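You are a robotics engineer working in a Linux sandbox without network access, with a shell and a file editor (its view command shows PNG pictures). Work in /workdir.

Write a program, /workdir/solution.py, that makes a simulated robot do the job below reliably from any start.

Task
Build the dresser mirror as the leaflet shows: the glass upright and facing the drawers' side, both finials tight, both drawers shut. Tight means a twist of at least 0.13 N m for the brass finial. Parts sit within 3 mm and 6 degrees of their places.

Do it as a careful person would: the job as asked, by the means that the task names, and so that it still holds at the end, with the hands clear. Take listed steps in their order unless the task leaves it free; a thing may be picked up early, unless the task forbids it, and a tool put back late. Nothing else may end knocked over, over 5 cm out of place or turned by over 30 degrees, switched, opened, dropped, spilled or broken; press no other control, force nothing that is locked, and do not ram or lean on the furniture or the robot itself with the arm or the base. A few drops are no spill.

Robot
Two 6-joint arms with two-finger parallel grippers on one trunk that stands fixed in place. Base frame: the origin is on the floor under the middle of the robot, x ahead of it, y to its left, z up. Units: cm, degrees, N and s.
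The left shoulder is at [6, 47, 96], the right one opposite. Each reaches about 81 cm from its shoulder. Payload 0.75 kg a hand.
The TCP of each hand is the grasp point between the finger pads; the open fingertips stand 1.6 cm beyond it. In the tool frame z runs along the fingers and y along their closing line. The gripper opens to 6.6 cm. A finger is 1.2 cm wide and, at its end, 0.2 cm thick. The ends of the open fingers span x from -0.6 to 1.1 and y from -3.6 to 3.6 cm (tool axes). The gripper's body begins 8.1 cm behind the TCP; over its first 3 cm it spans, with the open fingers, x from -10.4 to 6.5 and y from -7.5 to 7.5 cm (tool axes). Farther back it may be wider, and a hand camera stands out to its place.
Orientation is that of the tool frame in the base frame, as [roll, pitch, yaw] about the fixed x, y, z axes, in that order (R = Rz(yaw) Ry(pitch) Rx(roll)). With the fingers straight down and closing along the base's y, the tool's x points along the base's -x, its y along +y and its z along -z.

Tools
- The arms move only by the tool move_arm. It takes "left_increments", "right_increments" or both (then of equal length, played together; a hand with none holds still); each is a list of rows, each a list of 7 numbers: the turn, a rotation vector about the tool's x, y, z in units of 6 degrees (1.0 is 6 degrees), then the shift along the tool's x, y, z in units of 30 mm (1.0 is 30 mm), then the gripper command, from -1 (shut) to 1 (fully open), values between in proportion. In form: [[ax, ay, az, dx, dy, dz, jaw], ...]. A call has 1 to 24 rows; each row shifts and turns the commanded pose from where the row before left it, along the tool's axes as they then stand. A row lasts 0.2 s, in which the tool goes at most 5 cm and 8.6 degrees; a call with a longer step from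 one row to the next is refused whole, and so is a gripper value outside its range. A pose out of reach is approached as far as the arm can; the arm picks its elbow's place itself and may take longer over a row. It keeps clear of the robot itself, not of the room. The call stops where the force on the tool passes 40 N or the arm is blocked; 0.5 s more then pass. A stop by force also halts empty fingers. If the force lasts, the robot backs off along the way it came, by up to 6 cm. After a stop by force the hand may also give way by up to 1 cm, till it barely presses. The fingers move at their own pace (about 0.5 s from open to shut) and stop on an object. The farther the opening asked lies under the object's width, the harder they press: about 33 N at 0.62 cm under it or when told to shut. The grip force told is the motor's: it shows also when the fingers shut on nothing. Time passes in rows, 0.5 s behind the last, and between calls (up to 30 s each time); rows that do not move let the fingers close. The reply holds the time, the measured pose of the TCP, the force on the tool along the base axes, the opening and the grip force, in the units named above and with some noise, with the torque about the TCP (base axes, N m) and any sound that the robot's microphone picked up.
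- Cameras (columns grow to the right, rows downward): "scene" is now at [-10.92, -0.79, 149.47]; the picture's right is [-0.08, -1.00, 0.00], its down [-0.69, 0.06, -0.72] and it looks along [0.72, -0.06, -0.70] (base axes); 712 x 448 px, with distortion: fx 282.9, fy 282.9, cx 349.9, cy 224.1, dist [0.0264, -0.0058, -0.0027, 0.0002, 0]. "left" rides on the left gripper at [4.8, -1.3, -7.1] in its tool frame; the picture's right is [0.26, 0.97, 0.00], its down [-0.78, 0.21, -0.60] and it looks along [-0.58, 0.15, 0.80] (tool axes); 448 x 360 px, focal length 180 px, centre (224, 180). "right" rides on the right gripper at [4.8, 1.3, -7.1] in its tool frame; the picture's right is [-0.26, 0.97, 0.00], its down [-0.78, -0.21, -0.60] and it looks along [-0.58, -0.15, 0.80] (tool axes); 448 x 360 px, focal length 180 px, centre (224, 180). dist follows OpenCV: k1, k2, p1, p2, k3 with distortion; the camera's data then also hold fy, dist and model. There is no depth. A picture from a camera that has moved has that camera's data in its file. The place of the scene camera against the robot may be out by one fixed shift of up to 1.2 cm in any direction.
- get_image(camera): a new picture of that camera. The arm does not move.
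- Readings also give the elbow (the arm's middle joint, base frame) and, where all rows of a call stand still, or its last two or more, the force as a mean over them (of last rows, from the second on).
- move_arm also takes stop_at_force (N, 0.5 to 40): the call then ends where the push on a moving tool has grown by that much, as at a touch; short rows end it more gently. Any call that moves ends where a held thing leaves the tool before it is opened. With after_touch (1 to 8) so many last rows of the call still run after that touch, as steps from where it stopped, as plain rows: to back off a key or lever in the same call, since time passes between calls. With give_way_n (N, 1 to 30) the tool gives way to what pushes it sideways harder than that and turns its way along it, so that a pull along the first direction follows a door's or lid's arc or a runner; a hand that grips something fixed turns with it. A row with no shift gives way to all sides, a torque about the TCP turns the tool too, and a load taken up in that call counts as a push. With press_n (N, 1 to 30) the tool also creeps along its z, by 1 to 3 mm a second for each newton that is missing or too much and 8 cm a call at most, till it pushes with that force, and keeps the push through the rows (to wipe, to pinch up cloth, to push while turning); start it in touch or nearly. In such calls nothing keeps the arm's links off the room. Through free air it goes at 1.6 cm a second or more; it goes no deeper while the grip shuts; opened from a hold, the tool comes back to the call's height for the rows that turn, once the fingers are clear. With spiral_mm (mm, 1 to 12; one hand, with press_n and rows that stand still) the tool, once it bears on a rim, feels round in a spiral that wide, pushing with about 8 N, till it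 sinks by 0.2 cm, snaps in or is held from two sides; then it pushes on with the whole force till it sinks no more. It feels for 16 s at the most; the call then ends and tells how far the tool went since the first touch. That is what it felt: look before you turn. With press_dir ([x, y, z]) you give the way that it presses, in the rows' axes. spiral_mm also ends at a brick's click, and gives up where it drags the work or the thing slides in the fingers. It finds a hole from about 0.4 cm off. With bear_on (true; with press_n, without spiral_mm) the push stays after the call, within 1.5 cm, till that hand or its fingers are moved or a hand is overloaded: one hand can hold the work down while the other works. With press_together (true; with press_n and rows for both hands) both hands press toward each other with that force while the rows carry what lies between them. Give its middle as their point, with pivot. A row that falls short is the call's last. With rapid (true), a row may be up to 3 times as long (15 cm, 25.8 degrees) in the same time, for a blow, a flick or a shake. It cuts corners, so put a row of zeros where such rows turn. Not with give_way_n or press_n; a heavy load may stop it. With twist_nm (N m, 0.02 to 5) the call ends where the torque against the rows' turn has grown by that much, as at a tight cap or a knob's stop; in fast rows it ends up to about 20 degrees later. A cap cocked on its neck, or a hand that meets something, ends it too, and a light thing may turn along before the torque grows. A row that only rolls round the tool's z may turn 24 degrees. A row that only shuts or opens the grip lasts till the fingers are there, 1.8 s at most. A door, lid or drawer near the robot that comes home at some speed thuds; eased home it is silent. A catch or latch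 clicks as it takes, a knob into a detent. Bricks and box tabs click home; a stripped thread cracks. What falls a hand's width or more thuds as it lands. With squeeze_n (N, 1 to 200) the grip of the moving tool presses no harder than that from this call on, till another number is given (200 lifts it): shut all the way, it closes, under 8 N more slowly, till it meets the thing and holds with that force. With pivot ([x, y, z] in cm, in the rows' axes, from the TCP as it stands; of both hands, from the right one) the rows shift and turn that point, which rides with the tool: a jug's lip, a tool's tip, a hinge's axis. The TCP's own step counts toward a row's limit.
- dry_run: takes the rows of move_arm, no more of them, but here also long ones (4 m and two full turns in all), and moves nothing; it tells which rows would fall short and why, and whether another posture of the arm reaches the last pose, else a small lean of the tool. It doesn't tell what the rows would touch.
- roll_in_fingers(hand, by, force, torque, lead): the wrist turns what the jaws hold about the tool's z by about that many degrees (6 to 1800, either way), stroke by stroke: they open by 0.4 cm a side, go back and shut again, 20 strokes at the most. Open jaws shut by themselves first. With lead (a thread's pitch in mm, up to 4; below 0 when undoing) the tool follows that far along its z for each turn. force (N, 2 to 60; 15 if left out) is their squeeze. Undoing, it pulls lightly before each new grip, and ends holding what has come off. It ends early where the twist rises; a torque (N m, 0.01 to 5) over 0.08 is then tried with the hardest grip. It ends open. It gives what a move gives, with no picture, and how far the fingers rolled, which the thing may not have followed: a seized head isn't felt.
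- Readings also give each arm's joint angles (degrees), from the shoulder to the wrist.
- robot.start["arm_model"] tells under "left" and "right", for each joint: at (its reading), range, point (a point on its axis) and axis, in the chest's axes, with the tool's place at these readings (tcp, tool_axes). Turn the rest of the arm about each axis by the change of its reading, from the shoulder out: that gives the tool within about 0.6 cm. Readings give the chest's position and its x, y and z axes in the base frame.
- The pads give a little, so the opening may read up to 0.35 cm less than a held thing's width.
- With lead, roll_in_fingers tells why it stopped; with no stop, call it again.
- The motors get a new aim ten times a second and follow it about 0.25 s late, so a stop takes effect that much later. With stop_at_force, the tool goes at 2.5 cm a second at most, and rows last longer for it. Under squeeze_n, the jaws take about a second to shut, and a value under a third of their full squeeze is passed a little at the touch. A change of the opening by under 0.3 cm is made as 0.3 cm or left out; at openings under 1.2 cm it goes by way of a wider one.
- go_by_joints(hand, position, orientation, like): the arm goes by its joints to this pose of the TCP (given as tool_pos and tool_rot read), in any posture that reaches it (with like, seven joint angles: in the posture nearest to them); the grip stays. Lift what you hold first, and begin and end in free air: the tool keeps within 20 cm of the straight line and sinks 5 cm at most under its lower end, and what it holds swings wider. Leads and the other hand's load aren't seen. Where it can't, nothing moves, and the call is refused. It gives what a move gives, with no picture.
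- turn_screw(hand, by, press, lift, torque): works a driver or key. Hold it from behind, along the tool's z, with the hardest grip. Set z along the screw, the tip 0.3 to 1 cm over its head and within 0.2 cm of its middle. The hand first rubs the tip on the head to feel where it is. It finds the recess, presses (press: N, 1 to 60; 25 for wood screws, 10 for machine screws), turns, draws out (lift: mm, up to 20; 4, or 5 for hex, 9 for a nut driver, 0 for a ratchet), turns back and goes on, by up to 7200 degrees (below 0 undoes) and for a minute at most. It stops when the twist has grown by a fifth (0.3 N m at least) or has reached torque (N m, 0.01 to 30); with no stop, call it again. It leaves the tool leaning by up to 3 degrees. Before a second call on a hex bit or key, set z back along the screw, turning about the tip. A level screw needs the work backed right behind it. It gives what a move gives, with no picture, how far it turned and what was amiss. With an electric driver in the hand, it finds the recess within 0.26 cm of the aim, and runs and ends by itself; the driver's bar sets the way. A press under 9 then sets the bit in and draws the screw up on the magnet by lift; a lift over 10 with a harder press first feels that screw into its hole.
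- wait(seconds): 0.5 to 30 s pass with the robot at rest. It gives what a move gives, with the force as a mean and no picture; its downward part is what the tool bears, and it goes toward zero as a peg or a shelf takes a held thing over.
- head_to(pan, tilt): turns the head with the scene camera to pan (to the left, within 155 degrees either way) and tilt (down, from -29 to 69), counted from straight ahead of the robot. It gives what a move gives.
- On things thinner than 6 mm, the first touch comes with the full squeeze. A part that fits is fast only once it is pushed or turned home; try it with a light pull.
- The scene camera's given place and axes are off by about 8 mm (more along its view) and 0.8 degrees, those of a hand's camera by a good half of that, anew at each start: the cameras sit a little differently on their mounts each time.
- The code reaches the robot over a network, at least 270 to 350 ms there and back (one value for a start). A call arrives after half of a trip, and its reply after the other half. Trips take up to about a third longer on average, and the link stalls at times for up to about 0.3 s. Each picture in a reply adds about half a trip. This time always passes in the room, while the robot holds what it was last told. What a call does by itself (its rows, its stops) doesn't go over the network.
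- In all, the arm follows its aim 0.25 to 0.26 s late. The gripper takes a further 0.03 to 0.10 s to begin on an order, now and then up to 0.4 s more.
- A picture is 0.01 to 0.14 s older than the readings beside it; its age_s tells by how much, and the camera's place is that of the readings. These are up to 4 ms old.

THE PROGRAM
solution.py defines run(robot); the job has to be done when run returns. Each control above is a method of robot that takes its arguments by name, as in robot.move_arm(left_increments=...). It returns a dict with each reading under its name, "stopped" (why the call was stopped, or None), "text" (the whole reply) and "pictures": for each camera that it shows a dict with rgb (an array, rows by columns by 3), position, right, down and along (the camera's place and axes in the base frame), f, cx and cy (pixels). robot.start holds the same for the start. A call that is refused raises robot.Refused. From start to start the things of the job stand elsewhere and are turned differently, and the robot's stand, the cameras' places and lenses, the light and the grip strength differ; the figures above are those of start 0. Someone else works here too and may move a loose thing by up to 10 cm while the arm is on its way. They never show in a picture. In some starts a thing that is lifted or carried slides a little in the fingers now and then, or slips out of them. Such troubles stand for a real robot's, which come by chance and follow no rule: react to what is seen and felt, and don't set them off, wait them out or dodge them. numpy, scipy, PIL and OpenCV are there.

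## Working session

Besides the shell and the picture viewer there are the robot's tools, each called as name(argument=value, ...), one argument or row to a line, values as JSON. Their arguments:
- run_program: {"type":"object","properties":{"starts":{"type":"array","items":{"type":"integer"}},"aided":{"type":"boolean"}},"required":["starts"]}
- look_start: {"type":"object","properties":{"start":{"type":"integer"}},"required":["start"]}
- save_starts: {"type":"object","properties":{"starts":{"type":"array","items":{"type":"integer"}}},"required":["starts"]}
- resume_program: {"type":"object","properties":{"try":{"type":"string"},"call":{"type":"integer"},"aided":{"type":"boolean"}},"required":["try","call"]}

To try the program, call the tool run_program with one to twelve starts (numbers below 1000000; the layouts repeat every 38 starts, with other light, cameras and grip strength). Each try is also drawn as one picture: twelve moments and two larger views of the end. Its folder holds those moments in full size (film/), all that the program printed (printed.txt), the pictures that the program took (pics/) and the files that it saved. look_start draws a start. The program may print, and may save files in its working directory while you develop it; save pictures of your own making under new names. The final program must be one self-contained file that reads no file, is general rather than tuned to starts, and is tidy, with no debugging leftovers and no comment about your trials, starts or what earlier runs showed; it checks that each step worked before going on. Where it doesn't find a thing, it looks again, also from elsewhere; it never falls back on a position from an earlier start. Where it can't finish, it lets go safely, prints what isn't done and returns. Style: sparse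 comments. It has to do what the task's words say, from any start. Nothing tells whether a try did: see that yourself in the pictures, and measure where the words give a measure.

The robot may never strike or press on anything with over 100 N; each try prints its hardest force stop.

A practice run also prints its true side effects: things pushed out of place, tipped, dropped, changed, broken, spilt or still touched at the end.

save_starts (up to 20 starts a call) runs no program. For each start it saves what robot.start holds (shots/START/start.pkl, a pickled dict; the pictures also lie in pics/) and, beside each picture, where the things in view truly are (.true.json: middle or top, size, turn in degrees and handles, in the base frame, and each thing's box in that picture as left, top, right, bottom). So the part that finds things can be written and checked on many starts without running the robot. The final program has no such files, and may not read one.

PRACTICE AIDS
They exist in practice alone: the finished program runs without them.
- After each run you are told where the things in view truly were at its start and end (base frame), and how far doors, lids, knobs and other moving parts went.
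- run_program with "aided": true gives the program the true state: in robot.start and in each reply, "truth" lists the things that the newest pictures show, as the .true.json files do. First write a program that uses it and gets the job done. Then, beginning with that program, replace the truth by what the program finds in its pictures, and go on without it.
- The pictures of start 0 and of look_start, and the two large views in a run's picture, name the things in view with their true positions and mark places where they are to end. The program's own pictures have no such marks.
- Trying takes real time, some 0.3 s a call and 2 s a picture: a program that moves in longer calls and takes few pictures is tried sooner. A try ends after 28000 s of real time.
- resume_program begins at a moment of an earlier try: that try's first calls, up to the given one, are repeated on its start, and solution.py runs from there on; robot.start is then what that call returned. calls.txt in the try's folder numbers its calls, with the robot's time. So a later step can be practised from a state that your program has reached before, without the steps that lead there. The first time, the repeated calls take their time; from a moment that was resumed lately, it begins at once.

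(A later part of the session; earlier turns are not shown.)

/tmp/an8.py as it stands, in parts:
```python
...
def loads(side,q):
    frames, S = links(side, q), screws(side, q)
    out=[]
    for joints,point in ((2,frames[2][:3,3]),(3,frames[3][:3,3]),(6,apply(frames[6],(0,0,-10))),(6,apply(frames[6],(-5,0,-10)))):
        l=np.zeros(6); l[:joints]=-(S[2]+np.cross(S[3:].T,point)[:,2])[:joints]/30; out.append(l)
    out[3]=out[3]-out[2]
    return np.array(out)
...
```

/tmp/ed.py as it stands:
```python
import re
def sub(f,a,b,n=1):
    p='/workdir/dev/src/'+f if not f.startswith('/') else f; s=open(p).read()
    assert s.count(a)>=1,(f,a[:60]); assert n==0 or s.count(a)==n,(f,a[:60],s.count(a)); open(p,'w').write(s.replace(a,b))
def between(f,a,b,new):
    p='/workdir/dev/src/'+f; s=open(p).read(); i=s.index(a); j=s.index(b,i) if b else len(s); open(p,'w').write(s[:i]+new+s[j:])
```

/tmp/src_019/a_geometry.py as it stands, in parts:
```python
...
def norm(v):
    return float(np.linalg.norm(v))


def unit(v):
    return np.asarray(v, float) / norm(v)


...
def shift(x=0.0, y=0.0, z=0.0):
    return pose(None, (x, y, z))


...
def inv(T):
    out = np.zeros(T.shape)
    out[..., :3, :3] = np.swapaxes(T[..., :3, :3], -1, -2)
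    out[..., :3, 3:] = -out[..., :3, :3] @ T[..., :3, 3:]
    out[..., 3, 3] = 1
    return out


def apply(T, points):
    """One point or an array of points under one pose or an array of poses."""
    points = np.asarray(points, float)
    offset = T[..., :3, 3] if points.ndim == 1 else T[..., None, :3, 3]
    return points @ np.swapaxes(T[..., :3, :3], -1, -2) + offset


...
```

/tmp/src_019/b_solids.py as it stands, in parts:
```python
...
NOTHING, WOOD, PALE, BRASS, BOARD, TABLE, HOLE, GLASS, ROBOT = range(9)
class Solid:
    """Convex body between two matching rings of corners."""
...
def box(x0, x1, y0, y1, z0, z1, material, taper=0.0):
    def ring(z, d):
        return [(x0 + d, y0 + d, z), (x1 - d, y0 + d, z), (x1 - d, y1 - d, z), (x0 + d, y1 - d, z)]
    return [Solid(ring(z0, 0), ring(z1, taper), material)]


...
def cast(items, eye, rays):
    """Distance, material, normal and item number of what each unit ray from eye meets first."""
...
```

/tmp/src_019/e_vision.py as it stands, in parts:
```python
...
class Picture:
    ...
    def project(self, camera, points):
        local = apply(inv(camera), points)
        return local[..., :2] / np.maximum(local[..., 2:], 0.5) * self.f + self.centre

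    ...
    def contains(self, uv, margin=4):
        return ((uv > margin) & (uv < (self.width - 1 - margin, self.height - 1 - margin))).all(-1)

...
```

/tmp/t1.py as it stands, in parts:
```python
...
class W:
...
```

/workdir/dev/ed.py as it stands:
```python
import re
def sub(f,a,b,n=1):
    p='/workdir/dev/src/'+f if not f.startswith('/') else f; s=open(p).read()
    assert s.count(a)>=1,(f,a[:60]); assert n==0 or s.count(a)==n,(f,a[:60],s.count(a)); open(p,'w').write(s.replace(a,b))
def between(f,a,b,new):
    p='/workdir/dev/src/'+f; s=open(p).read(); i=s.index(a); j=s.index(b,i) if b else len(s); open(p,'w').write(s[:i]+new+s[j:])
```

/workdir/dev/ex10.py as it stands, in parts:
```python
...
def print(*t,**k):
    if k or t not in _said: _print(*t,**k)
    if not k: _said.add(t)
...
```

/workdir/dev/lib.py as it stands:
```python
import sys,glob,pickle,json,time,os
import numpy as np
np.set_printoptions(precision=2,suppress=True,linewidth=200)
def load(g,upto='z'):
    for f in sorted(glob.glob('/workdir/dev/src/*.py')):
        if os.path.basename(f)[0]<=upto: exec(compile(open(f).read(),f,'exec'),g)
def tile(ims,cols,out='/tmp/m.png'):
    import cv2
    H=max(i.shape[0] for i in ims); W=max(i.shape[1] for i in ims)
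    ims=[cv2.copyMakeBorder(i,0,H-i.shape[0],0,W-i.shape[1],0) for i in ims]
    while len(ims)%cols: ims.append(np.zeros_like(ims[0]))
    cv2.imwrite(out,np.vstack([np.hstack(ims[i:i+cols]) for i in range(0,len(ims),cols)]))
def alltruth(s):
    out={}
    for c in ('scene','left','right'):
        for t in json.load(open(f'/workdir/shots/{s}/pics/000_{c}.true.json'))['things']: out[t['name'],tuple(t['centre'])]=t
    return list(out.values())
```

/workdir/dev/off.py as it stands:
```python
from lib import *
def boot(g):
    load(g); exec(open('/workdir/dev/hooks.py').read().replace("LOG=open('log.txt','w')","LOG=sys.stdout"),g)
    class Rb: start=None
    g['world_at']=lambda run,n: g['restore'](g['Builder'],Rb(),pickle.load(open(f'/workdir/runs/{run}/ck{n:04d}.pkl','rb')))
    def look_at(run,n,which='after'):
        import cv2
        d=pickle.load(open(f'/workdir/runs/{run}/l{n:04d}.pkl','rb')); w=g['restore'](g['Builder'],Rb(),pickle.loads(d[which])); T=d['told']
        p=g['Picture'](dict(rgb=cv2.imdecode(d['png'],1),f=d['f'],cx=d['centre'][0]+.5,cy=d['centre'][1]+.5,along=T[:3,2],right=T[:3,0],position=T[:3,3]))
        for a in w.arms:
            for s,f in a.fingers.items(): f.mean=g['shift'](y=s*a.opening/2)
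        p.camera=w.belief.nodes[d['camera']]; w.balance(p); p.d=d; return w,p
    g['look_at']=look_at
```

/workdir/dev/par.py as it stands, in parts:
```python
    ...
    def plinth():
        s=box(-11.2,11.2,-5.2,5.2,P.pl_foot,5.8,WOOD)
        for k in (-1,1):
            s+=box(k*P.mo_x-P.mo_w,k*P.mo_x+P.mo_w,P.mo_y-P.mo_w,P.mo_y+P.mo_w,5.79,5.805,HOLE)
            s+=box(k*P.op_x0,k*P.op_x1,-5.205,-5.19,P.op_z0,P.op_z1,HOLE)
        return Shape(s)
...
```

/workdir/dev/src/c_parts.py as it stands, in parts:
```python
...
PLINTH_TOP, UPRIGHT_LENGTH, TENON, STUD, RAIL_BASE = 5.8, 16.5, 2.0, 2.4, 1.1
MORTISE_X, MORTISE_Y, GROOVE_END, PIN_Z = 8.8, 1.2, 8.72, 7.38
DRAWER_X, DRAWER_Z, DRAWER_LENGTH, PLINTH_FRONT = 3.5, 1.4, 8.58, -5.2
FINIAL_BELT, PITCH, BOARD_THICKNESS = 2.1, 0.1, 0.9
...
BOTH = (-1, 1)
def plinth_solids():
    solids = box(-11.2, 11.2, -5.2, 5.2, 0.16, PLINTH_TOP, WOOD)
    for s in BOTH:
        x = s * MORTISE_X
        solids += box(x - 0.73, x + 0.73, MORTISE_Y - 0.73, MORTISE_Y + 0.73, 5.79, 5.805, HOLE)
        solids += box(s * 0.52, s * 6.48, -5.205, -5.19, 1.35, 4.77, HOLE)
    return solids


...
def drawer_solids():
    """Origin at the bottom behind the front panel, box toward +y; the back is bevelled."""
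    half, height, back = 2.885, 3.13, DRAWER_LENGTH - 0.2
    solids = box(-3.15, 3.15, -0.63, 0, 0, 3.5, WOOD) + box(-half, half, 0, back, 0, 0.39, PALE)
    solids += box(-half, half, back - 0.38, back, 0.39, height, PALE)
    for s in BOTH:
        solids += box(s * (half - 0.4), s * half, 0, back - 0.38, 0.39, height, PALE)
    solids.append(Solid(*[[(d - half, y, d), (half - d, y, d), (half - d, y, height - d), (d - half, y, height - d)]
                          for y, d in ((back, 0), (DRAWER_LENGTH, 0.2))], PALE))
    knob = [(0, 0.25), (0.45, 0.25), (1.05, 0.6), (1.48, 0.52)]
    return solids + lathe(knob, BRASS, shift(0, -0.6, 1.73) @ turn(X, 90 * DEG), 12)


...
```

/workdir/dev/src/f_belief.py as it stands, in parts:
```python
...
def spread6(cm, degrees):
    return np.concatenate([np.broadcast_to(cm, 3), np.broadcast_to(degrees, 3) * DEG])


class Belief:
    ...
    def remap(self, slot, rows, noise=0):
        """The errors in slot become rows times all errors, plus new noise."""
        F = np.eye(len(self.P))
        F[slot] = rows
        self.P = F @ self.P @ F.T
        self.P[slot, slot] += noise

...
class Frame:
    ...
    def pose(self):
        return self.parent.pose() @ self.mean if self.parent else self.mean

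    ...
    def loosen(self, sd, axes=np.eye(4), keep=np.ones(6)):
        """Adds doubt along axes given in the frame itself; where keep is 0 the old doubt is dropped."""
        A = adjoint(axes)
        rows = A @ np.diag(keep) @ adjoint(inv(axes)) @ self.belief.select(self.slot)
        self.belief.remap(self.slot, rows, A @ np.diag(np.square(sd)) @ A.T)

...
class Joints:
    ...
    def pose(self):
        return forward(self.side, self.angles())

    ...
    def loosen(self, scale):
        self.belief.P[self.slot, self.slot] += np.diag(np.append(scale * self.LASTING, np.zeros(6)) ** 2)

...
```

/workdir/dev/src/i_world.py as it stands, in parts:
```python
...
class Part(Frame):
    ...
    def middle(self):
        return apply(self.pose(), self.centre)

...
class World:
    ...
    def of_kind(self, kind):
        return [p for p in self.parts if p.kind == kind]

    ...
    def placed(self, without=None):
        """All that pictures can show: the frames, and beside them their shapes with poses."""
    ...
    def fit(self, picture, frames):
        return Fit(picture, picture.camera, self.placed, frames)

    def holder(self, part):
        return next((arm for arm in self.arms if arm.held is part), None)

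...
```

View /tmp/m.png

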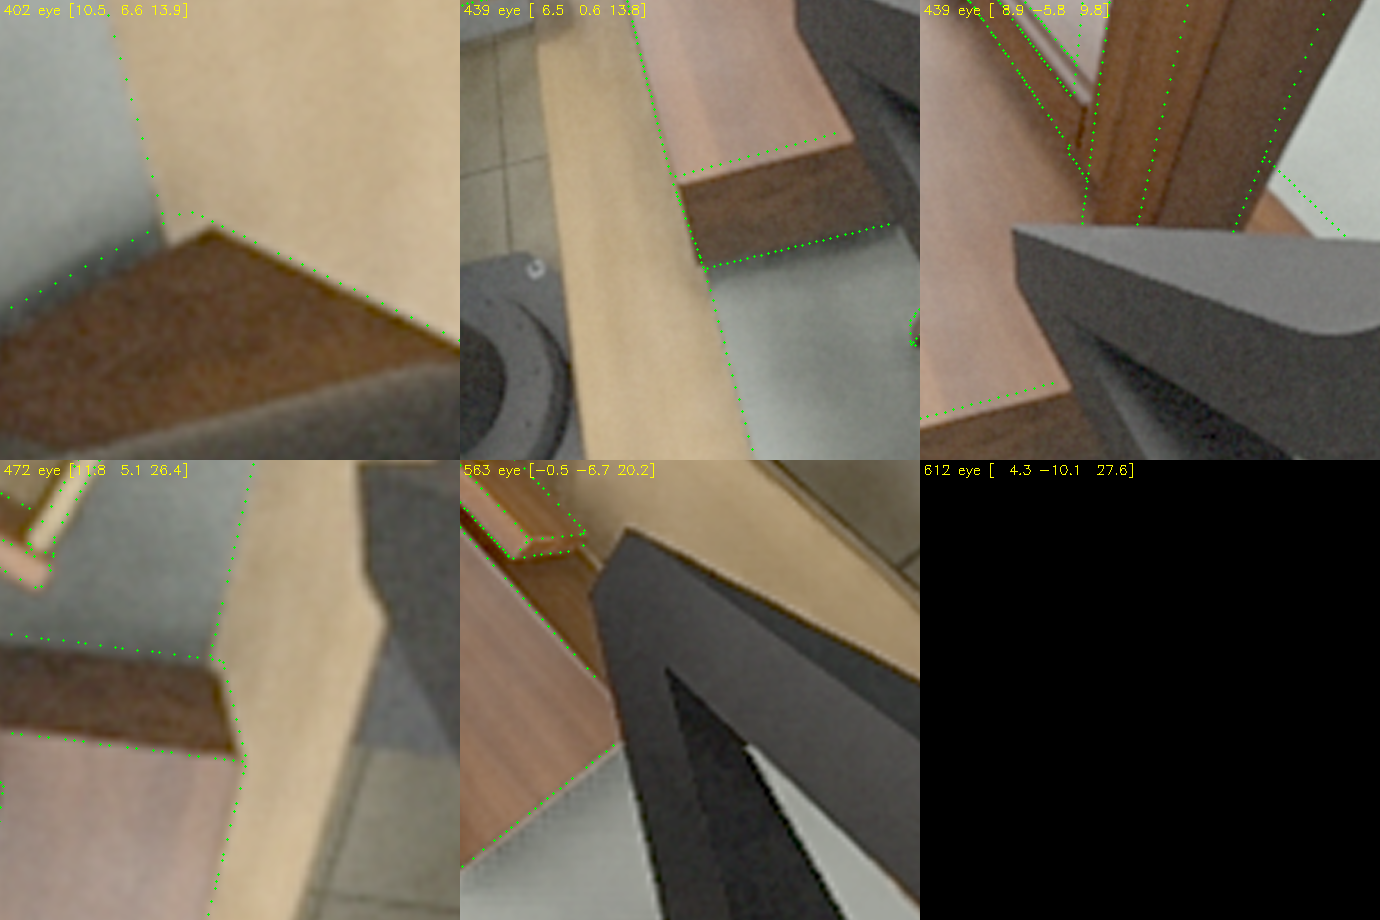

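```bash
cd /workdir/dev && cat > /tmp/a2.py <<'E'
import sys; sys.path.insert(0,'/workdir/dev')
from off import *; boot(globals())
import random
files=sorted(glob.glob('/workdir/runs/022_*/l*.pkl')+glob.glob('/workdir/runs/028_*/l*.pkl')); random.seed(0); random.shuffle(files)
faces={'front':(np.array([0,-5.2,0]),X,11.2,-Y),'back':(np.array([0,5.2,0]),X,11.2,Y),'right':(np.array([11.2,0,0]),Y,5.2,X),'left':(np.array([-11.2,0,0]),Y,5.2,-X)}
acc={k:[] for k in faces}; t0=time.time()
for f in files:
    d=pickle.load(open(f,'rb'))
    if d['f']>200: continue
    run,n=f.split('/')[-2],int(f[-8:-4])
    st=pickle.loads(d['after']); 
    s=d['support'].get(10)
    w,p=look_at(run,n); s=d['support'].get(w.belief.nodes.index(w.plinth))
    if s is None or s[1]<100 or s[0]<0.6 or w.holder(w.plinth): continue
    C=p.camera.pose(); P=w.plinth.pose(); eye=apply(inv(P),C[:3,3]); items=w.placed()[1]
    for k,(c,u,h,nrm) in faces.items():
        v=eye-c
        if v@nrm/norm(v)<0.3 or norm(v)>32: continue
        us=np.arange(-h-1,h+1.01,0.05); zs=np.arange(6.8,-1.01,-0.05)
        pts=c+us[None,:,None]*u+zs[:,None,None]*Z; W=apply(P,pts.reshape(-1,3)); uv=p.project(C,W)
        im=cv2.remap(p.rgb,uv.reshape(len(zs),len(us),2).astype('f4'),None,cv2.INTER_LINEAR).astype(float)
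        Wc=W.reshape(len(zs),len(us),3)[::6,::6]; r=Wc.reshape(-1,3)-C[:3,3]; L=np.linalg.norm(r,axis=1)
        vis=((cast(items,C[:3,3],r/L[:,None])[0]>L-2.2)&p.contains(p.project(C,Wc.reshape(-1,3)))&(r@C[:3,2]>1)).reshape(Wc.shape[:2])
        vis=cv2.erode(np.kron(vis,np.ones((6,6))).astype('u1'),np.ones((13,13)))[:len(zs),:len(us)]>0
        if vis.mean()>0.2: acc[k].append((im,vis,run,n,v))
    if time.time()-t0>200: break
pickle.dump(acc,open('/tmp/acc.pkl','wb'))
ims=[]
for k,l in acc.items():
    print(k,len(l))
    if l:
        m=sum(a*v[...,None] for a,v,*_ in l)/np.maximum(sum(v for a,v,*_ in l),1)[...,None]
        im=cv2.resize((255*(m[...,::-1]/255)**.5).astype('u1'),None,fx=2.5,fy=2.5)
        for z in (0,1,5.8): y=int(((6.8-z)/0.05+.5)*2.5); im[y,::12]=(0,255,0)
        ims.append(im)
tile([ims[0]]+ims[1:],1)
E
OMP_NUM_THREADS=1 python3 /tmp/a2.py
```

```text
front 143
back 13
right 22
left 9
```

View /tmp/m.png

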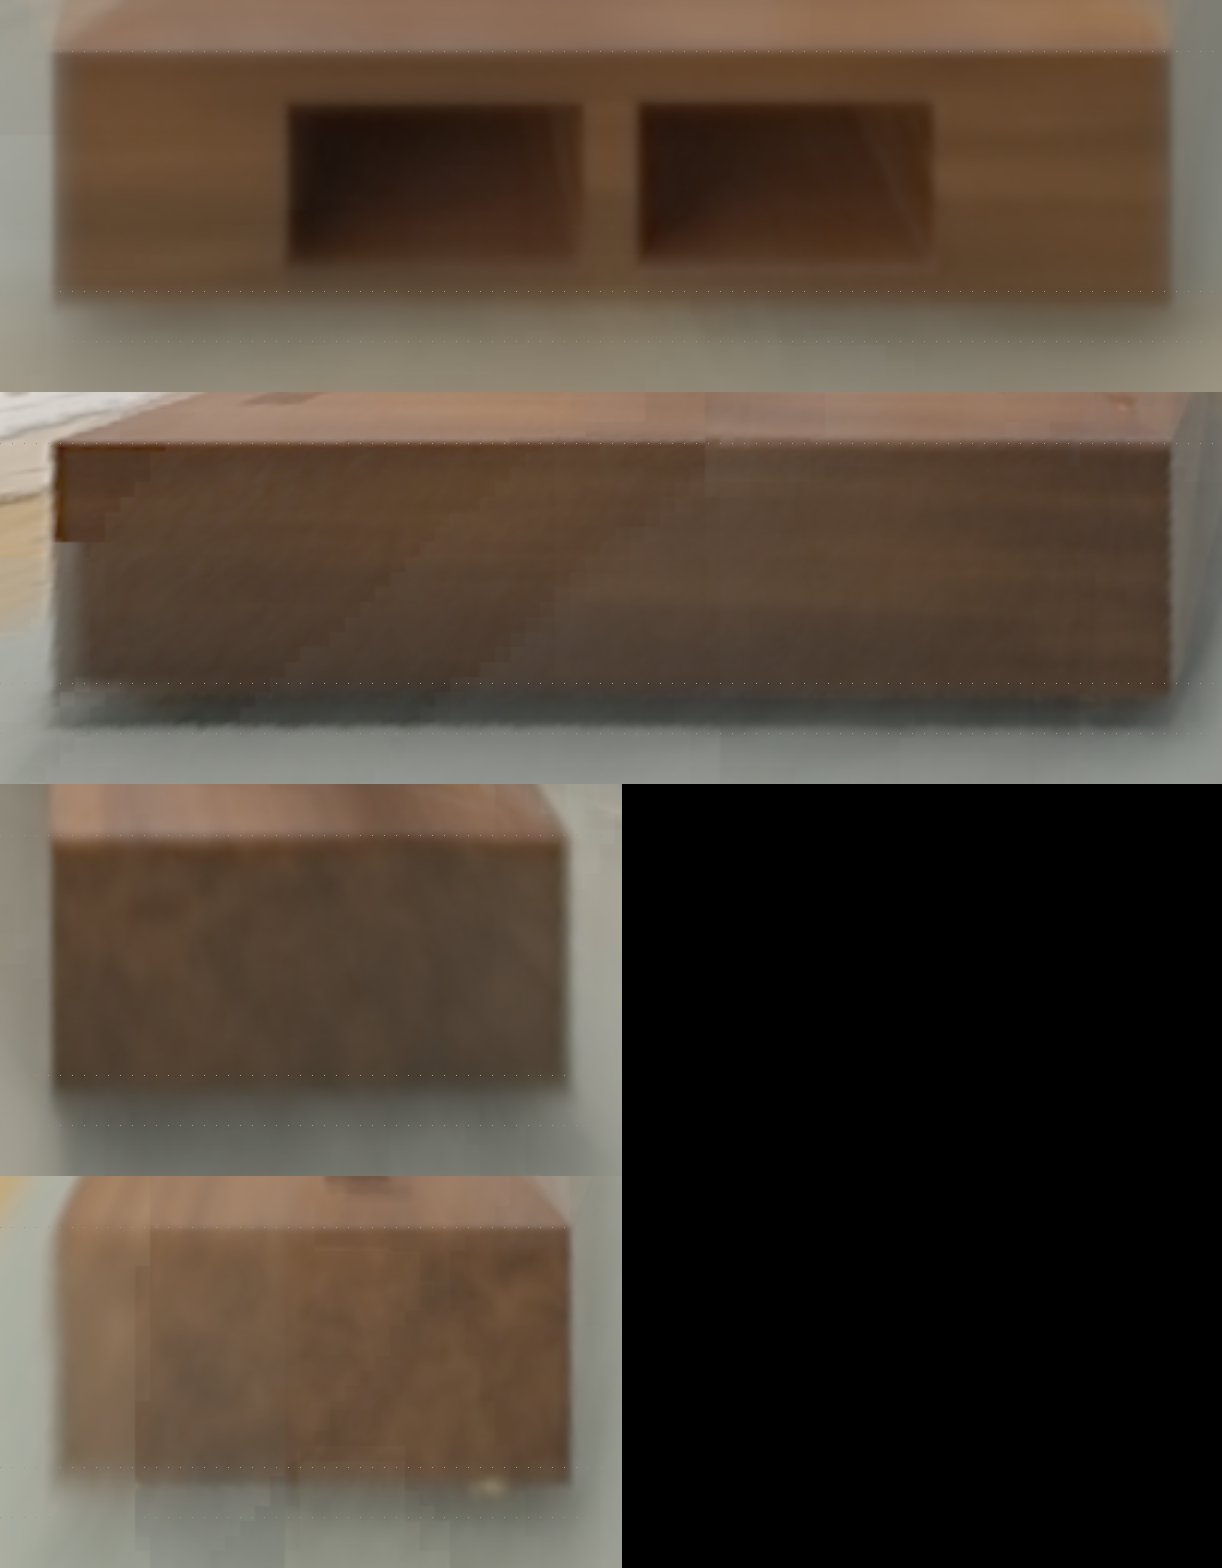

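```bash
cd /workdir/dev && python3 - <<'E'
from ed import *
sub('c_parts.py',"box(-11.2, 11.2, -5.2, 5.2, 0.16, PLINTH_TOP, WOOD)","box(-11.2, 11.2, -5.2, 5.2, 0.8, PLINTH_TOP, WOOD)")
sub('c_parts.py',"box(s * 0.52, s * 6.48, -5.205, -5.19, 1.35, 4.77, HOLE)","box(s * 0.55, s * 6.45, -5.205, -5.19, 1.6, 4.8, HOLE)")
E
cat > avg.py <<'E'
import sys; sys.path.insert(0,'/workdir/dev')
from off import *; boot(globals())
import random
def average(kind,faces,globs,limit=100,step=0.04,far=30,least=80,scale=2,cond=lambda w,q:True,out='/tmp/m.png',cols=1,refit=True,cos=0.3):
    """faces: name -> (origin,u,v,(u0,u1),(v0,v1)); the normal is u x v"""
    files=sorted(f for g in globs for f in glob.glob(f'/workdir/runs/{g}/l*.pkl')); random.seed(0); random.shuffle(files)
    acc={k:[] for k in faces}; t0=time.time(); w=None
    for f in files:
        if time.time()-t0>limit: break
        d=pickle.load(open(f,'rb'))
        if d['f']>200: continue
        run,n=f.split('/')[-2],int(f[-8:-4])
        if w is None: w,p=look_at(run,n); idx=[w.belief.nodes.index(q) for q in w.of_kind(kind)]
        good=[i for i in idx if i in d['support'] and d['support'][i][1]>least and d['support'][i][0]>0.6]
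        if not good: continue
        w,p=look_at(run,n)
        for i in good:
            q=w.belief.nodes[i]
            if not cond(w,q): continue
            C=p.camera.pose(); eye=apply(inv(q.pose()),C[:3,3])
            use=[k for k,(c,u,v,*_) in faces.items() if unit(eye-c)@np.cross(u,v)>cos and norm(eye-c)<far and len(acc[k])<80]
            if not use: continue
            if refit:
                q.loosen(spread6(0.15,0.5),shift(*q.centre)); s=w.fit(p,[q]).support.get(q)
                if s is None or s.share<0.75: continue
            C=p.camera.pose(); P=q.pose(); items=w.placed()[1]
            for k in use:
                c,u,v,ur,vr=faces[k]; us=np.arange(ur[0],ur[1],step); vs=np.arange(vr[1],vr[0],-step)
                W=apply(P,(np.array(c)+us[None,:,None]*u+vs[:,None,None]*v).reshape(-1,3)); uv=p.project(C,W)
                im=cv2.remap(p.rgb,uv.reshape(len(vs),len(us),2).astype('f4'),None,cv2.INTER_CUBIC).astype(float)
                Wc=W.reshape(len(vs),len(us),3)[::6,::6]; r=Wc.reshape(-1,3)-C[:3,3]; L=np.linalg.norm(r,axis=1)
                dep,mat=cast(items,C[:3,3],r/L[:,None])[:2]
                vis=((dep>L-1.0)&(mat!=ROBOT)&p.contains(p.project(C,Wc.reshape(-1,3)))&(r@C[:3,2]>1)).reshape(Wc.shape[:2])
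                vis=cv2.GaussianBlur(cv2.erode(np.kron(vis,np.ones((6,6))).astype('u1'),np.ones((13,13))).astype('f4'),(0,0),3)[:len(vs),:len(us)]
                eye=apply(inv(P),C[:3,3])-c
                if vis.mean()>0.15: acc[k].append((im,vis*(eye@np.cross(u,v)/norm(eye)**2)**2,run,n,eye))
    ims=[]; means={}
    for k,l in acc.items():
        print(k,len(l))
        if not l: continue
        c,u,v,ur,vr=faces[k]
        m=means[k]=sum(a*v[...,None] for a,v,*_ in l)/np.maximum(sum(v for a,v,*_ in l),1e-9)[...,None]
        im=cv2.resize((255*(np.clip(m[...,::-1],0,255)/255)**.5).astype('u1'),None,fx=scale,fy=scale)
        for z in range(math.ceil(vr[0]),math.floor(vr[1])+1):
            for x in range(math.ceil(ur[0]),math.floor(ur[1])+1):
                cv2.circle(im,(int(((x-ur[0])/step+.5)*scale),int(((vr[1]-z)/step+.5)*scale)),1+(x==0 and z==0),(0,255,0),-1)
        cv2.putText(im,k,(3,14),0,.5,(0,255,255),1); ims.append(im)
    tile(ims,cols,out)
    def edges(k,axis,lo,hi,thr=0.08):
        c,u,v,ur,vr=faces[k]; m=means[k]; us=np.arange(ur[0],ur[1],step); vs=np.arange(vr[1],vr[0],-step)
        prof,t=(m[(vs>lo)&(vs<hi)].mean(0),us) if axis=='u' else (m[:,(us>lo)&(us<hi)].mean(1),vs)
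        g=np.linalg.norm(np.gradient(ndimage.gaussian_filter1d(prof,1,axis=0),axis=0),axis=1)/(prof.mean(1)+30)/step
        o=[]
        for i in range(1,len(g)-1):
            if g[i]>g[i-1] and g[i]>=g[i+1] and g[i]>thr*8:
                fr=.5*(g[i-1]-g[i+1])/(g[i-1]-2*g[i]+g[i+1]); o.append('%.2f(%.1f)'%(t[i]+fr*(t[1]-t[0]),g[i]))
        print(k,axis,(lo,hi),' '.join(o))
    return edges
E
cat > /tmp/a3.py <<'E'
import sys; sys.path.insert(0,'/workdir/dev')
from avg import *
e=average('plinth',{'front':((0,-5.2,0),X,Z,(-12,12),(-.6,6.5)),'top':((0,0,5.8),X,Y,(-12,12),(-6,6)),'right':((11.2,0,0),Y,Z,(-6,6),(-.6,6.5))},['022_*','028_*','018_*'],limit=200,least=120,cond=lambda w,q:not any(p.fitted for p in w.parts if p.kind=='drawer'))
e('front','v',-10,-7); e('front','v',7,10); e('front','v',-5.5,-1.5); e('front','v',1.5,5.5); e('front','u',2.5,4.2); e('top','u',-4,-1); e('top','u',0.8,1.6); e('top','v',-5,5); e('top','v',8.4,9.2); e('top','v',-9.2,-8.4); e('right','u',2,5); e('right','v',-3,3)
E
cat > /tmp/a4.py <<'E'
import sys; sys.path.insert(0,'/workdir/dev')
from avg import *
R=(-2.6,9.4),(-.8,4.2)
e=average('drawer',{'right':((2.885,0,0),Y,Z,*R),'left':((-2.885,0,0),-Y,Z,(-9.4,2.6),R[1]),'front':((0,-.63,0),X,Z,(-4,4),R[1]),'back':((0,8.58,0),-X,Z,(-4,4),R[1]),'top':((0,0,3.13),Y,-X,R[0],(-4,4)),'paneltop':((0,0,3.5),Y,-X,(-2.6,2),(-4,4))},['022_*','028_*'],limit=200,least=60,cond=lambda w,q:w.holder(q) and q.middle()[2]>77.5,out='/tmp/m2.png',cols=2,far=26)
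for k,a in (('right',1),('left',-1)): e(k,'v',*sorted((a*1,a*3))); e(k,'v',*sorted((a*5,a*7.5))); e(k,'u',1,2.5); e(k,'v',*sorted((a*-.5,a*-.1)))
e('top','v',4,7); e('top','u',-1.5,1.5); e('paneltop','v',-.5,-.1); e('paneltop','u',-2,2); e('front','v',1,2.5); e('front','u',2.5,3.2); e('back','v',-2,2); e('back','u',1,2.5)
E
export OMP_NUM_THREADS=1; (python3 /tmp/a3.py > /tmp/a3.txt 2>&1 &) ; python3 /tmp/a4.py; sleep 8; cat /tmp/a3.txt
```

```text
right 46
left 34
front 0
back 2
top 80
paneltop 59
right v (1, 3) 3.72(7.0) 3.09(3.4) 1.66(1.0) 0.06(1.9)
right v (5, 7.5) 3.40(7.5) 3.09(8.2) 2.87(0.7) 0.10(3.9)
right u (1, 2.5) -0.67(4.3) -0.25(1.1) 0.00(2.6) 7.95(0.7) 8.23(1.0) 8.44(6.3) 9.28(0.7)
right v (-0.5, -0.1) 4.12(1.5) 3.39(6.7) -0.01(4.9)
left v (-3, -1) 3.91(0.9) 3.71(8.0) 3.10(1.2) 0.00(1.9)
left v (-7.5, -5) 4.05(1.2) 3.68(1.8) 3.42(1.7) 3.12(3.2) 2.10(0.8) -0.02(4.1)
left u (1, 2.5) -8.90(0.9) -8.67(1.1) -8.40(3.0) -7.97(0.8) -2.37(0.8) 0.00(6.0) 0.18(2.5) 0.73(1.9)
left v (0.1, 0.5) 3.37(0.8) 3.19(0.7) -0.17(1.7)
top v (4, 7) 2.89(5.1) 2.47(11.2) 2.14(1.0) 1.39(1.7) 0.62(0.7) -0.68(0.7) -1.40(0.6) -2.47(6.6) -2.88(6.7)
top u (-1.5, 1.5) -1.47(2.1) -1.17(1.0) -0.69(1.1) -0.60(1.2) -0.14(2.6) 0.04(3.1) 1.45(1.3) 1.89(0.9) 7.41(2.4) 8.00(9.1) 8.51(5.3) 8.89(1.2) 9.20(0.7)
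paneltop v (-0.5, -0.1) 3.15(1.4) -3.13(2.0)
paneltop u (-2, 2) -1.41(1.9) -0.65(1.8) 0.00(6.5)
front 80
top 80
right 41
front v (-10, -7) 5.78(7.9) 0.90(0.9) 0.28(2.1)
front v (7, 10) 5.79(6.6) 5.55(0.7) 2.89(0.9) 0.77(1.0) 0.23(1.8)
front v (-5.5, -1.5) 5.78(7.6) 4.75(3.9) 1.94(0.8) 1.69(1.1) 0.88(0.7) 0.30(3.0)
front v (1.5, 5.5) 5.79(6.9) 4.78(4.7) 2.26(0.7) 1.70(1.7) 1.38(1.0) 0.75(1.1) 0.31(2.3)
front u (2.5, 4.2) -11.18(6.4) -6.47(3.6) -0.56(2.5) 0.53(3.9) 6.44(3.1) 11.19(5.1)
top u (-4, -1) -11.22(2.5) 11.20(2.4)
top u (0.8, 1.6) -11.47(0.7) -11.21(2.8) -9.53(9.2) -8.99(2.7) -8.07(3.8) 8.10(4.8) 9.52(6.0) 11.19(4.7)
top v (-5, 5) 5.20(3.3) -5.20(2.0)
top v (8.4, 9.2) 5.22(1.4) 3.36(0.7) 1.93(6.7) 0.49(5.0) -4.16(0.9) -4.96(0.8) -5.19(2.9)
top v (-9.2, -8.4) 5.20(2.8) 1.94(8.6) 1.57(1.7) 0.43(4.1) -5.20(2.3)
right u (2, 5) -5.17(6.7) 5.17(6.3)
right v (-3, 3) 5.79(5.7) 0.16(1.4)Traceback (most recent call last):
  File "/tmp/a4.py", line 6, in <module>
    e('top','v',4,7); e('top','u',-1.5,1.5); e('paneltop','v',-.5,-.1); e('paneltop','u',-2,2); e('front','v',1,2.5); e('front','u',2.5,3.2); e('back','v',-2,2); e('back','u',1,2.5)
                                                                                                ~^^^^^^^^^^^^^^^^^^^
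  File "/workdir/dev/avg.py", line 50, in edges
    c,u,v,ur,vr=faces[k]; m=means[k]; us=np.arange(ur[0],ur[1],step); vs=np.arange(vr[1],vr[0],-step)
                            ~~~~~^^^
KeyError: 'front'
```

View /tmp/m.png

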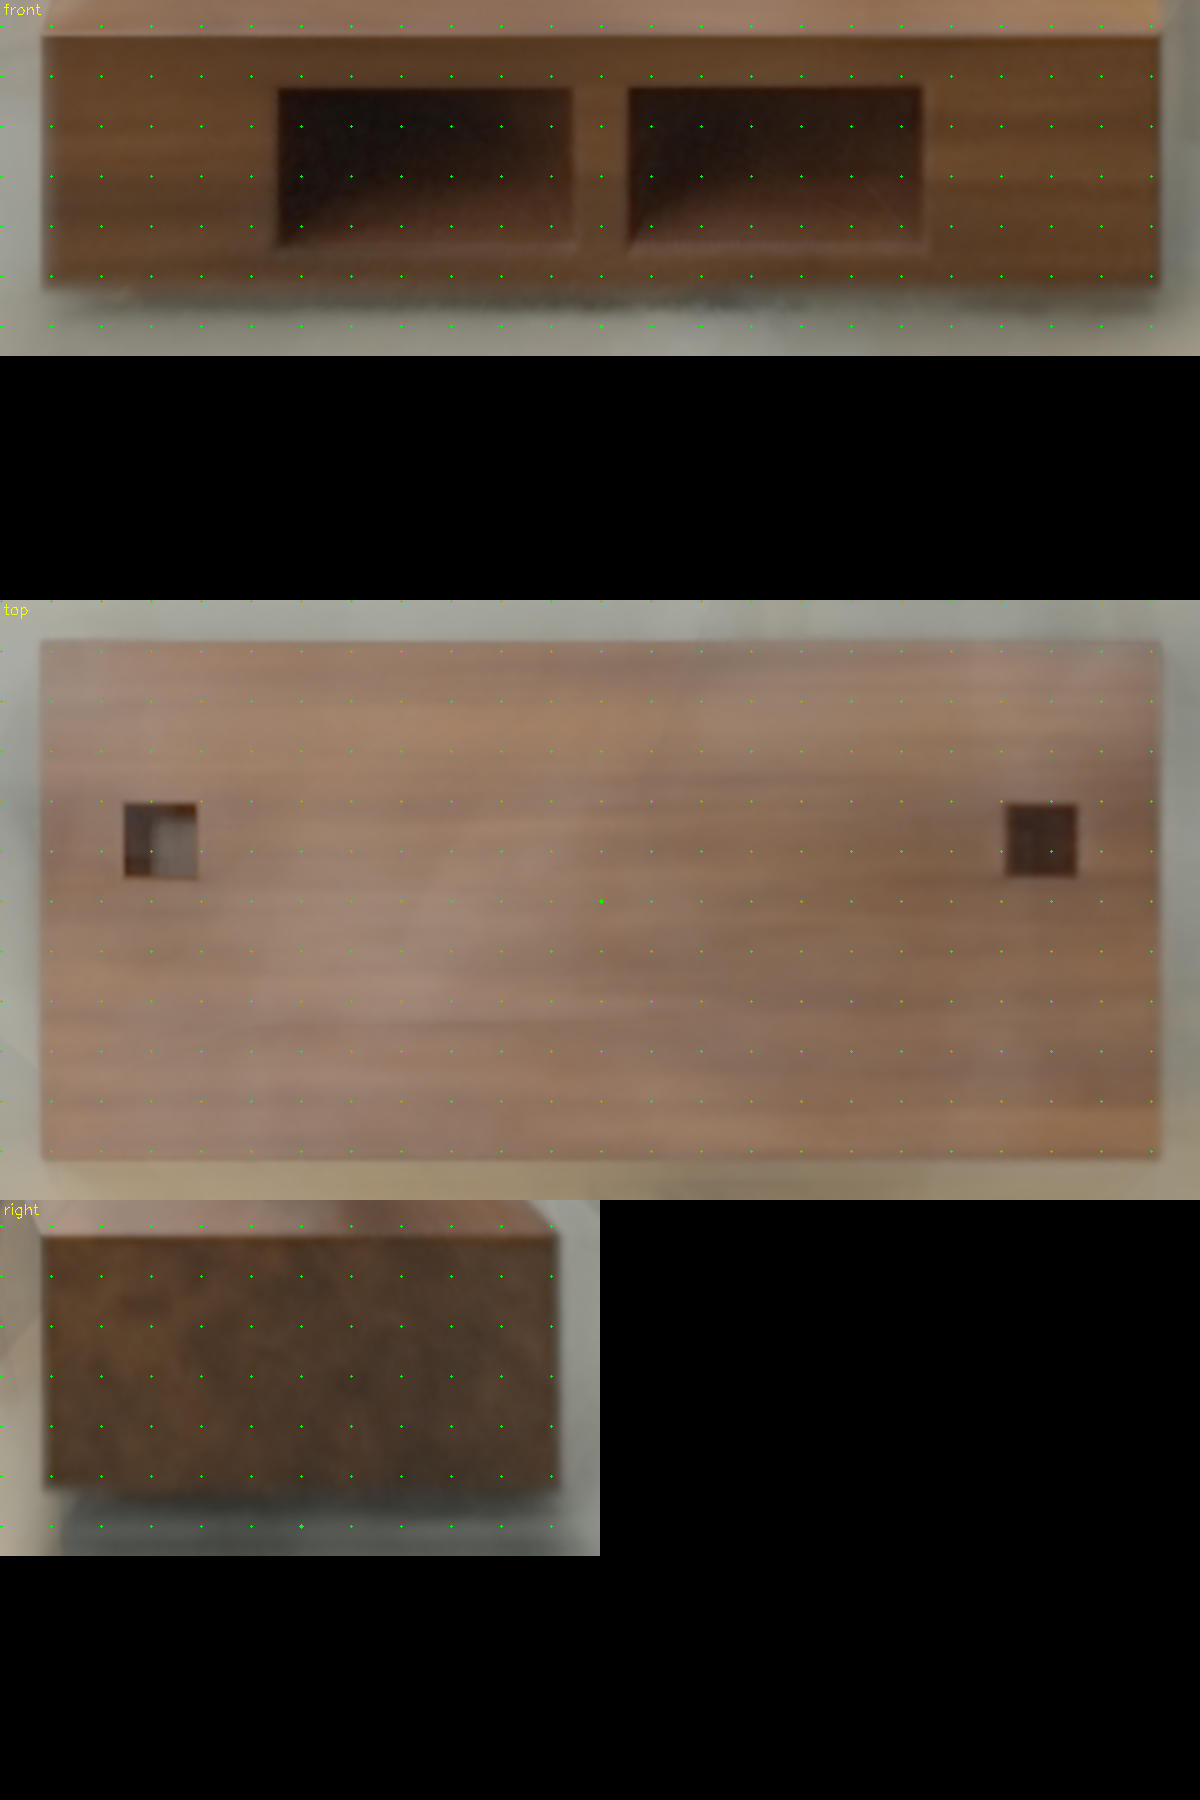

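View /tmp/m2.png

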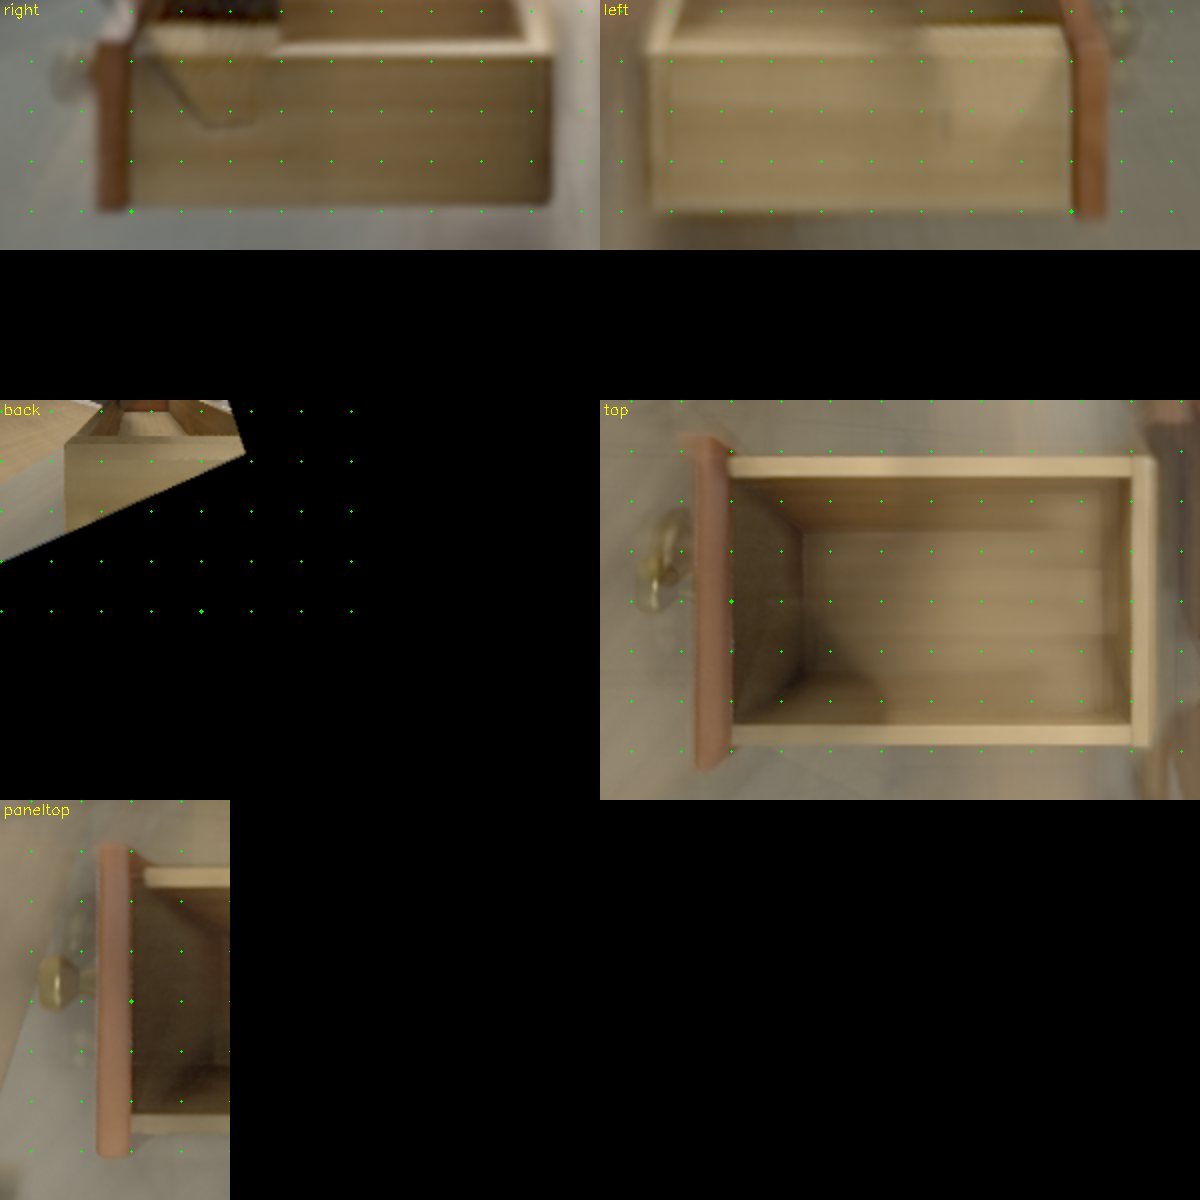

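```bash
cd /workdir/dev && python3 - <<'E'
from ed import *
sub('c_parts.py',"box(s * 0.55, s * 6.45, -5.205, -5.19, 1.6, 4.8, HOLE)","box(s * 0.54, s * 6.46, -5.205, -5.19, 1.65, 4.78, HOLE)")
between('c_parts.py','    half, height, back = 2.885','    knob =','''    half, low, high, back = 2.885, 0.1, 3.12, DRAWER_LENGTH - 0.15
    solids = box(-3.15, 3.15, -0.64, 0, 0, 3.48, WOOD) + box(-half, half, 0, back, low, 0.45, PALE)
    solids += box(-half, half, 8.0, back, 0.45, high, PALE)
    for s in BOTH:
        solids += box(s * (half - 0.41), s * half, 0, 8.0, 0.45, high, PALE)
    solids.append(Solid(*[[(d - half, y, low + d), (half - d, y, low + d), (half - d, y, high - d), (d - half, y, high - d)]
                          for y, d in ((back, 0), (DRAWER_LENGTH, 0.15))], PALE))
''')
sub('c_parts.py',"3.5, 1.4, 8.58, -5.2","3.5, 1.45, 8.58, -5.2")
E
cat > /tmp/a3.py <<'E'
import sys; sys.path.insert(0,'/workdir/dev')
from avg import *
V=(-2.6,19.6),(-2,2)
e=average('upright',{'groove':((1.1,0,0),Z,-Y,*V),'outer':((-1.1,0,0),Z,Y,*V),'py':((0,1,0),Z,X,*V),'my':((0,-1,0),Z,-X,*V)},['022_*'],limit=130,least=90,out='/tmp/m.png',far=26,cond=lambda w,q:w.holder(q) or q.fitted)
for k in ('groove','outer','py','my'): e(k,'v',2,7); e(k,'v',10,15); e(k,'u',-.3,.3); e(k,'v',-1.5,-.5)
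e=average('rail',{'front':((0,-1.2,0),X,Z,(-11,11),(-1,4)),'arch':((0,-.58,0),X,Z,(-11,11),(-1,4.4)),'top':((0,0,1.1),X,Y,(-11,11),(-2,2))},['022_*'],limit=100,least=90,out='/tmp/m3.png',far=30)
e('front','v',6,8);e('front','u',.2,.9); e('arch','v',-.4,.4); e('top','v',6,8); e('top','u',-.15,.15)
E
cat > /tmp/a4.py <<'E'
import sys; sys.path.insert(0,'/workdir/dev')
from avg import *
e=average('mirror',{'front':((0,-.7,0),X,Z,(-9,9),(-1,15)),'back':((0,.7,0),-X,Z,(-9,9),(-1,15))},['022_*'],limit=120,least=120,out='/tmp/m2.png',far=32,cols=2,scale=1.6,cos=0.5)
e('front','v',-1,1); e('front','v',6.3,6.9); e('front','u',3,6); e('front','u',7.2,7.55)
e=average('board',{'top':((0,0,0),X,Y,(-40,40),(-22,19))},['022_*'],limit=100,least=200,out='/tmp/m4.png',far=70,step=0.1,scale=1.8) if 0 else None
E
export OMP_NUM_THREADS=1; (python3 /tmp/a4.py > /tmp/a4.txt 2>&1 &) ; python3 /tmp/a3.py; cat /tmp/a4.txt; python3 -c "
import cv2,numpy as np,sys
sys.path.insert(0,'/workdir/dev')
from lib import tile
a,b,c=[cv2.imread(f'/tmp/{n}.png') for n in ('m','m3','m2')]
W=max(i.shape[1] for i in (a,b,c)); cv2.imwrite('/tmp/m.png',np.vstack([cv2.copyMakeBorder(i,0,0,0,W-i.shape[1],0) for i in (a,b,c)]))"
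```

```text
groove 80
outer 13
py 59
my 49
groove v (2, 7) 0.99(9.4) -0.99(8.2)
groove v (10, 15) 1.83(0.7) 1.69(0.9) 1.31(0.9) 1.20(1.1) 0.97(9.1) 0.45(5.8) 0.26(2.6) -0.27(3.5) -0.41(2.0) -0.86(0.7) -0.99(6.9)
groove u (-0.3, 0.3) -1.25(3.1) -0.23(3.8) 0.01(5.1) 0.66(2.2) 8.59(1.1) 8.83(3.0) 15.52(0.7) 15.85(1.1) 17.10(0.8) 17.41(0.7)
groove v (-1.5, -0.5) 1.07(3.8) 0.70(2.3) 0.01(0.7) -0.31(0.7) -0.49(2.2) -0.63(2.4)
outer v (2, 7) 1.00(3.9) 0.88(1.8) -0.96(22.7)
outer v (10, 15) 1.24(0.7) 0.99(6.6) -0.68(1.3) -1.10(1.6)
outer u (-0.3, 0.3) -1.67(0.8) 0.01(6.2) 15.42(0.9) 15.58(1.0) 15.80(1.0) 16.19(1.0) 16.36(1.1) 16.61(5.3) 16.91(1.9) 17.21(1.5) 17.41(1.9) 19.52(1.6)
outer v (-1.5, -0.5) -0.43(0.9) -1.64(2.3)
py v (2, 7) 1.05(8.7) -1.05(6.5) -1.67(1.1)
py v (10, 15) 1.32(1.1) 1.04(6.6) -0.60(0.7) -1.04(9.0) -1.55(0.8) -1.68(0.7)
py u (-0.3, 0.3) -2.14(0.8) -1.71(1.8) 0.01(3.8) 9.38(0.9) 11.79(0.7) 16.44(5.3) 18.59(3.6)
py v (-1.5, -0.5) 0.60(1.1)
my v (2, 7) 1.60(2.5) 1.06(7.7) 0.83(0.8) 0.45(0.8) 0.17(0.7) -0.85(1.3) -1.02(12.9)
my v (10, 15) 1.61(0.9) 1.23(0.9) 1.04(5.0) 0.09(0.7) -1.04(5.5)
my u (-0.3, 0.3) -2.26(1.5) -1.92(4.7) -1.79(4.5) -0.33(1.0) 0.00(4.0) 6.59(0.8) 16.34(2.6) 16.63(1.9) 18.00(2.3) 18.31(1.1) 18.79(0.6) 19.05(1.1) 19.25(1.4)
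my v (-1.5, -0.5) 0.81(2.0) -0.57(3.6)
front 80
arch 80
top 80
front v (6, 8) 2.86(1.1) 2.46(1.1) 2.14(1.4) 1.78(0.7) 1.31(1.3) 1.09(5.7) 0.05(7.8) -0.71(3.1)
front u (0.2, 0.9) -10.92(0.7) -10.37(12.1) 10.36(10.9)
arch v (-0.4, 0.4) 3.88(0.9) 3.55(10.6) 2.86(0.7) 1.50(0.7) 1.36(1.4) 1.17(3.3) 0.79(1.8) 0.03(0.7) -0.13(2.4) -0.35(0.8) -0.67(0.9) -0.91(0.7)
top v (6, 8) 1.24(1.1) 1.11(0.7) -1.21(2.8)
top u (-0.15, 0.15) -10.40(1.2) -9.24(7.8) -8.97(0.9) -8.47(7.0) -7.91(1.2) -4.91(1.5) -3.83(4.7) 3.96(2.6) 4.92(4.4) 8.49(2.1) 8.68(0.7) 8.96(1.4) 9.21(4.1) 10.39(5.7)
front 80
back 0
front v (-1, 1) 14.54(1.5) 14.16(3.0) 13.83(1.0) 11.95(1.7) 1.81(0.8) 1.60(0.7) 1.27(2.6) 0.47(0.7) 0.17(4.4)
front v (6.3, 6.9) 14.75(2.5) 13.99(3.1) 13.24(4.3) 0.08(0.9)
front u (3, 6) -7.98(1.1) -7.69(4.8) -7.27(4.1) -6.03(1.4) -5.84(0.7) -5.53(1.6) 5.55(1.2) 6.06(1.5) 7.22(2.3) 7.49(1.4) 7.84(1.0)
front u (7.2, 7.55) -8.89(1.1) -8.67(1.1) -8.46(0.8) -8.10(1.4) -7.66(2.8) -7.26(2.6) -6.86(0.7) -6.00(1.1) -5.48(1.1) 5.54(1.6) 5.79(1.2) 6.38(0.7) 7.21(3.4) 7.48(1.0) 7.85(1.1)
```

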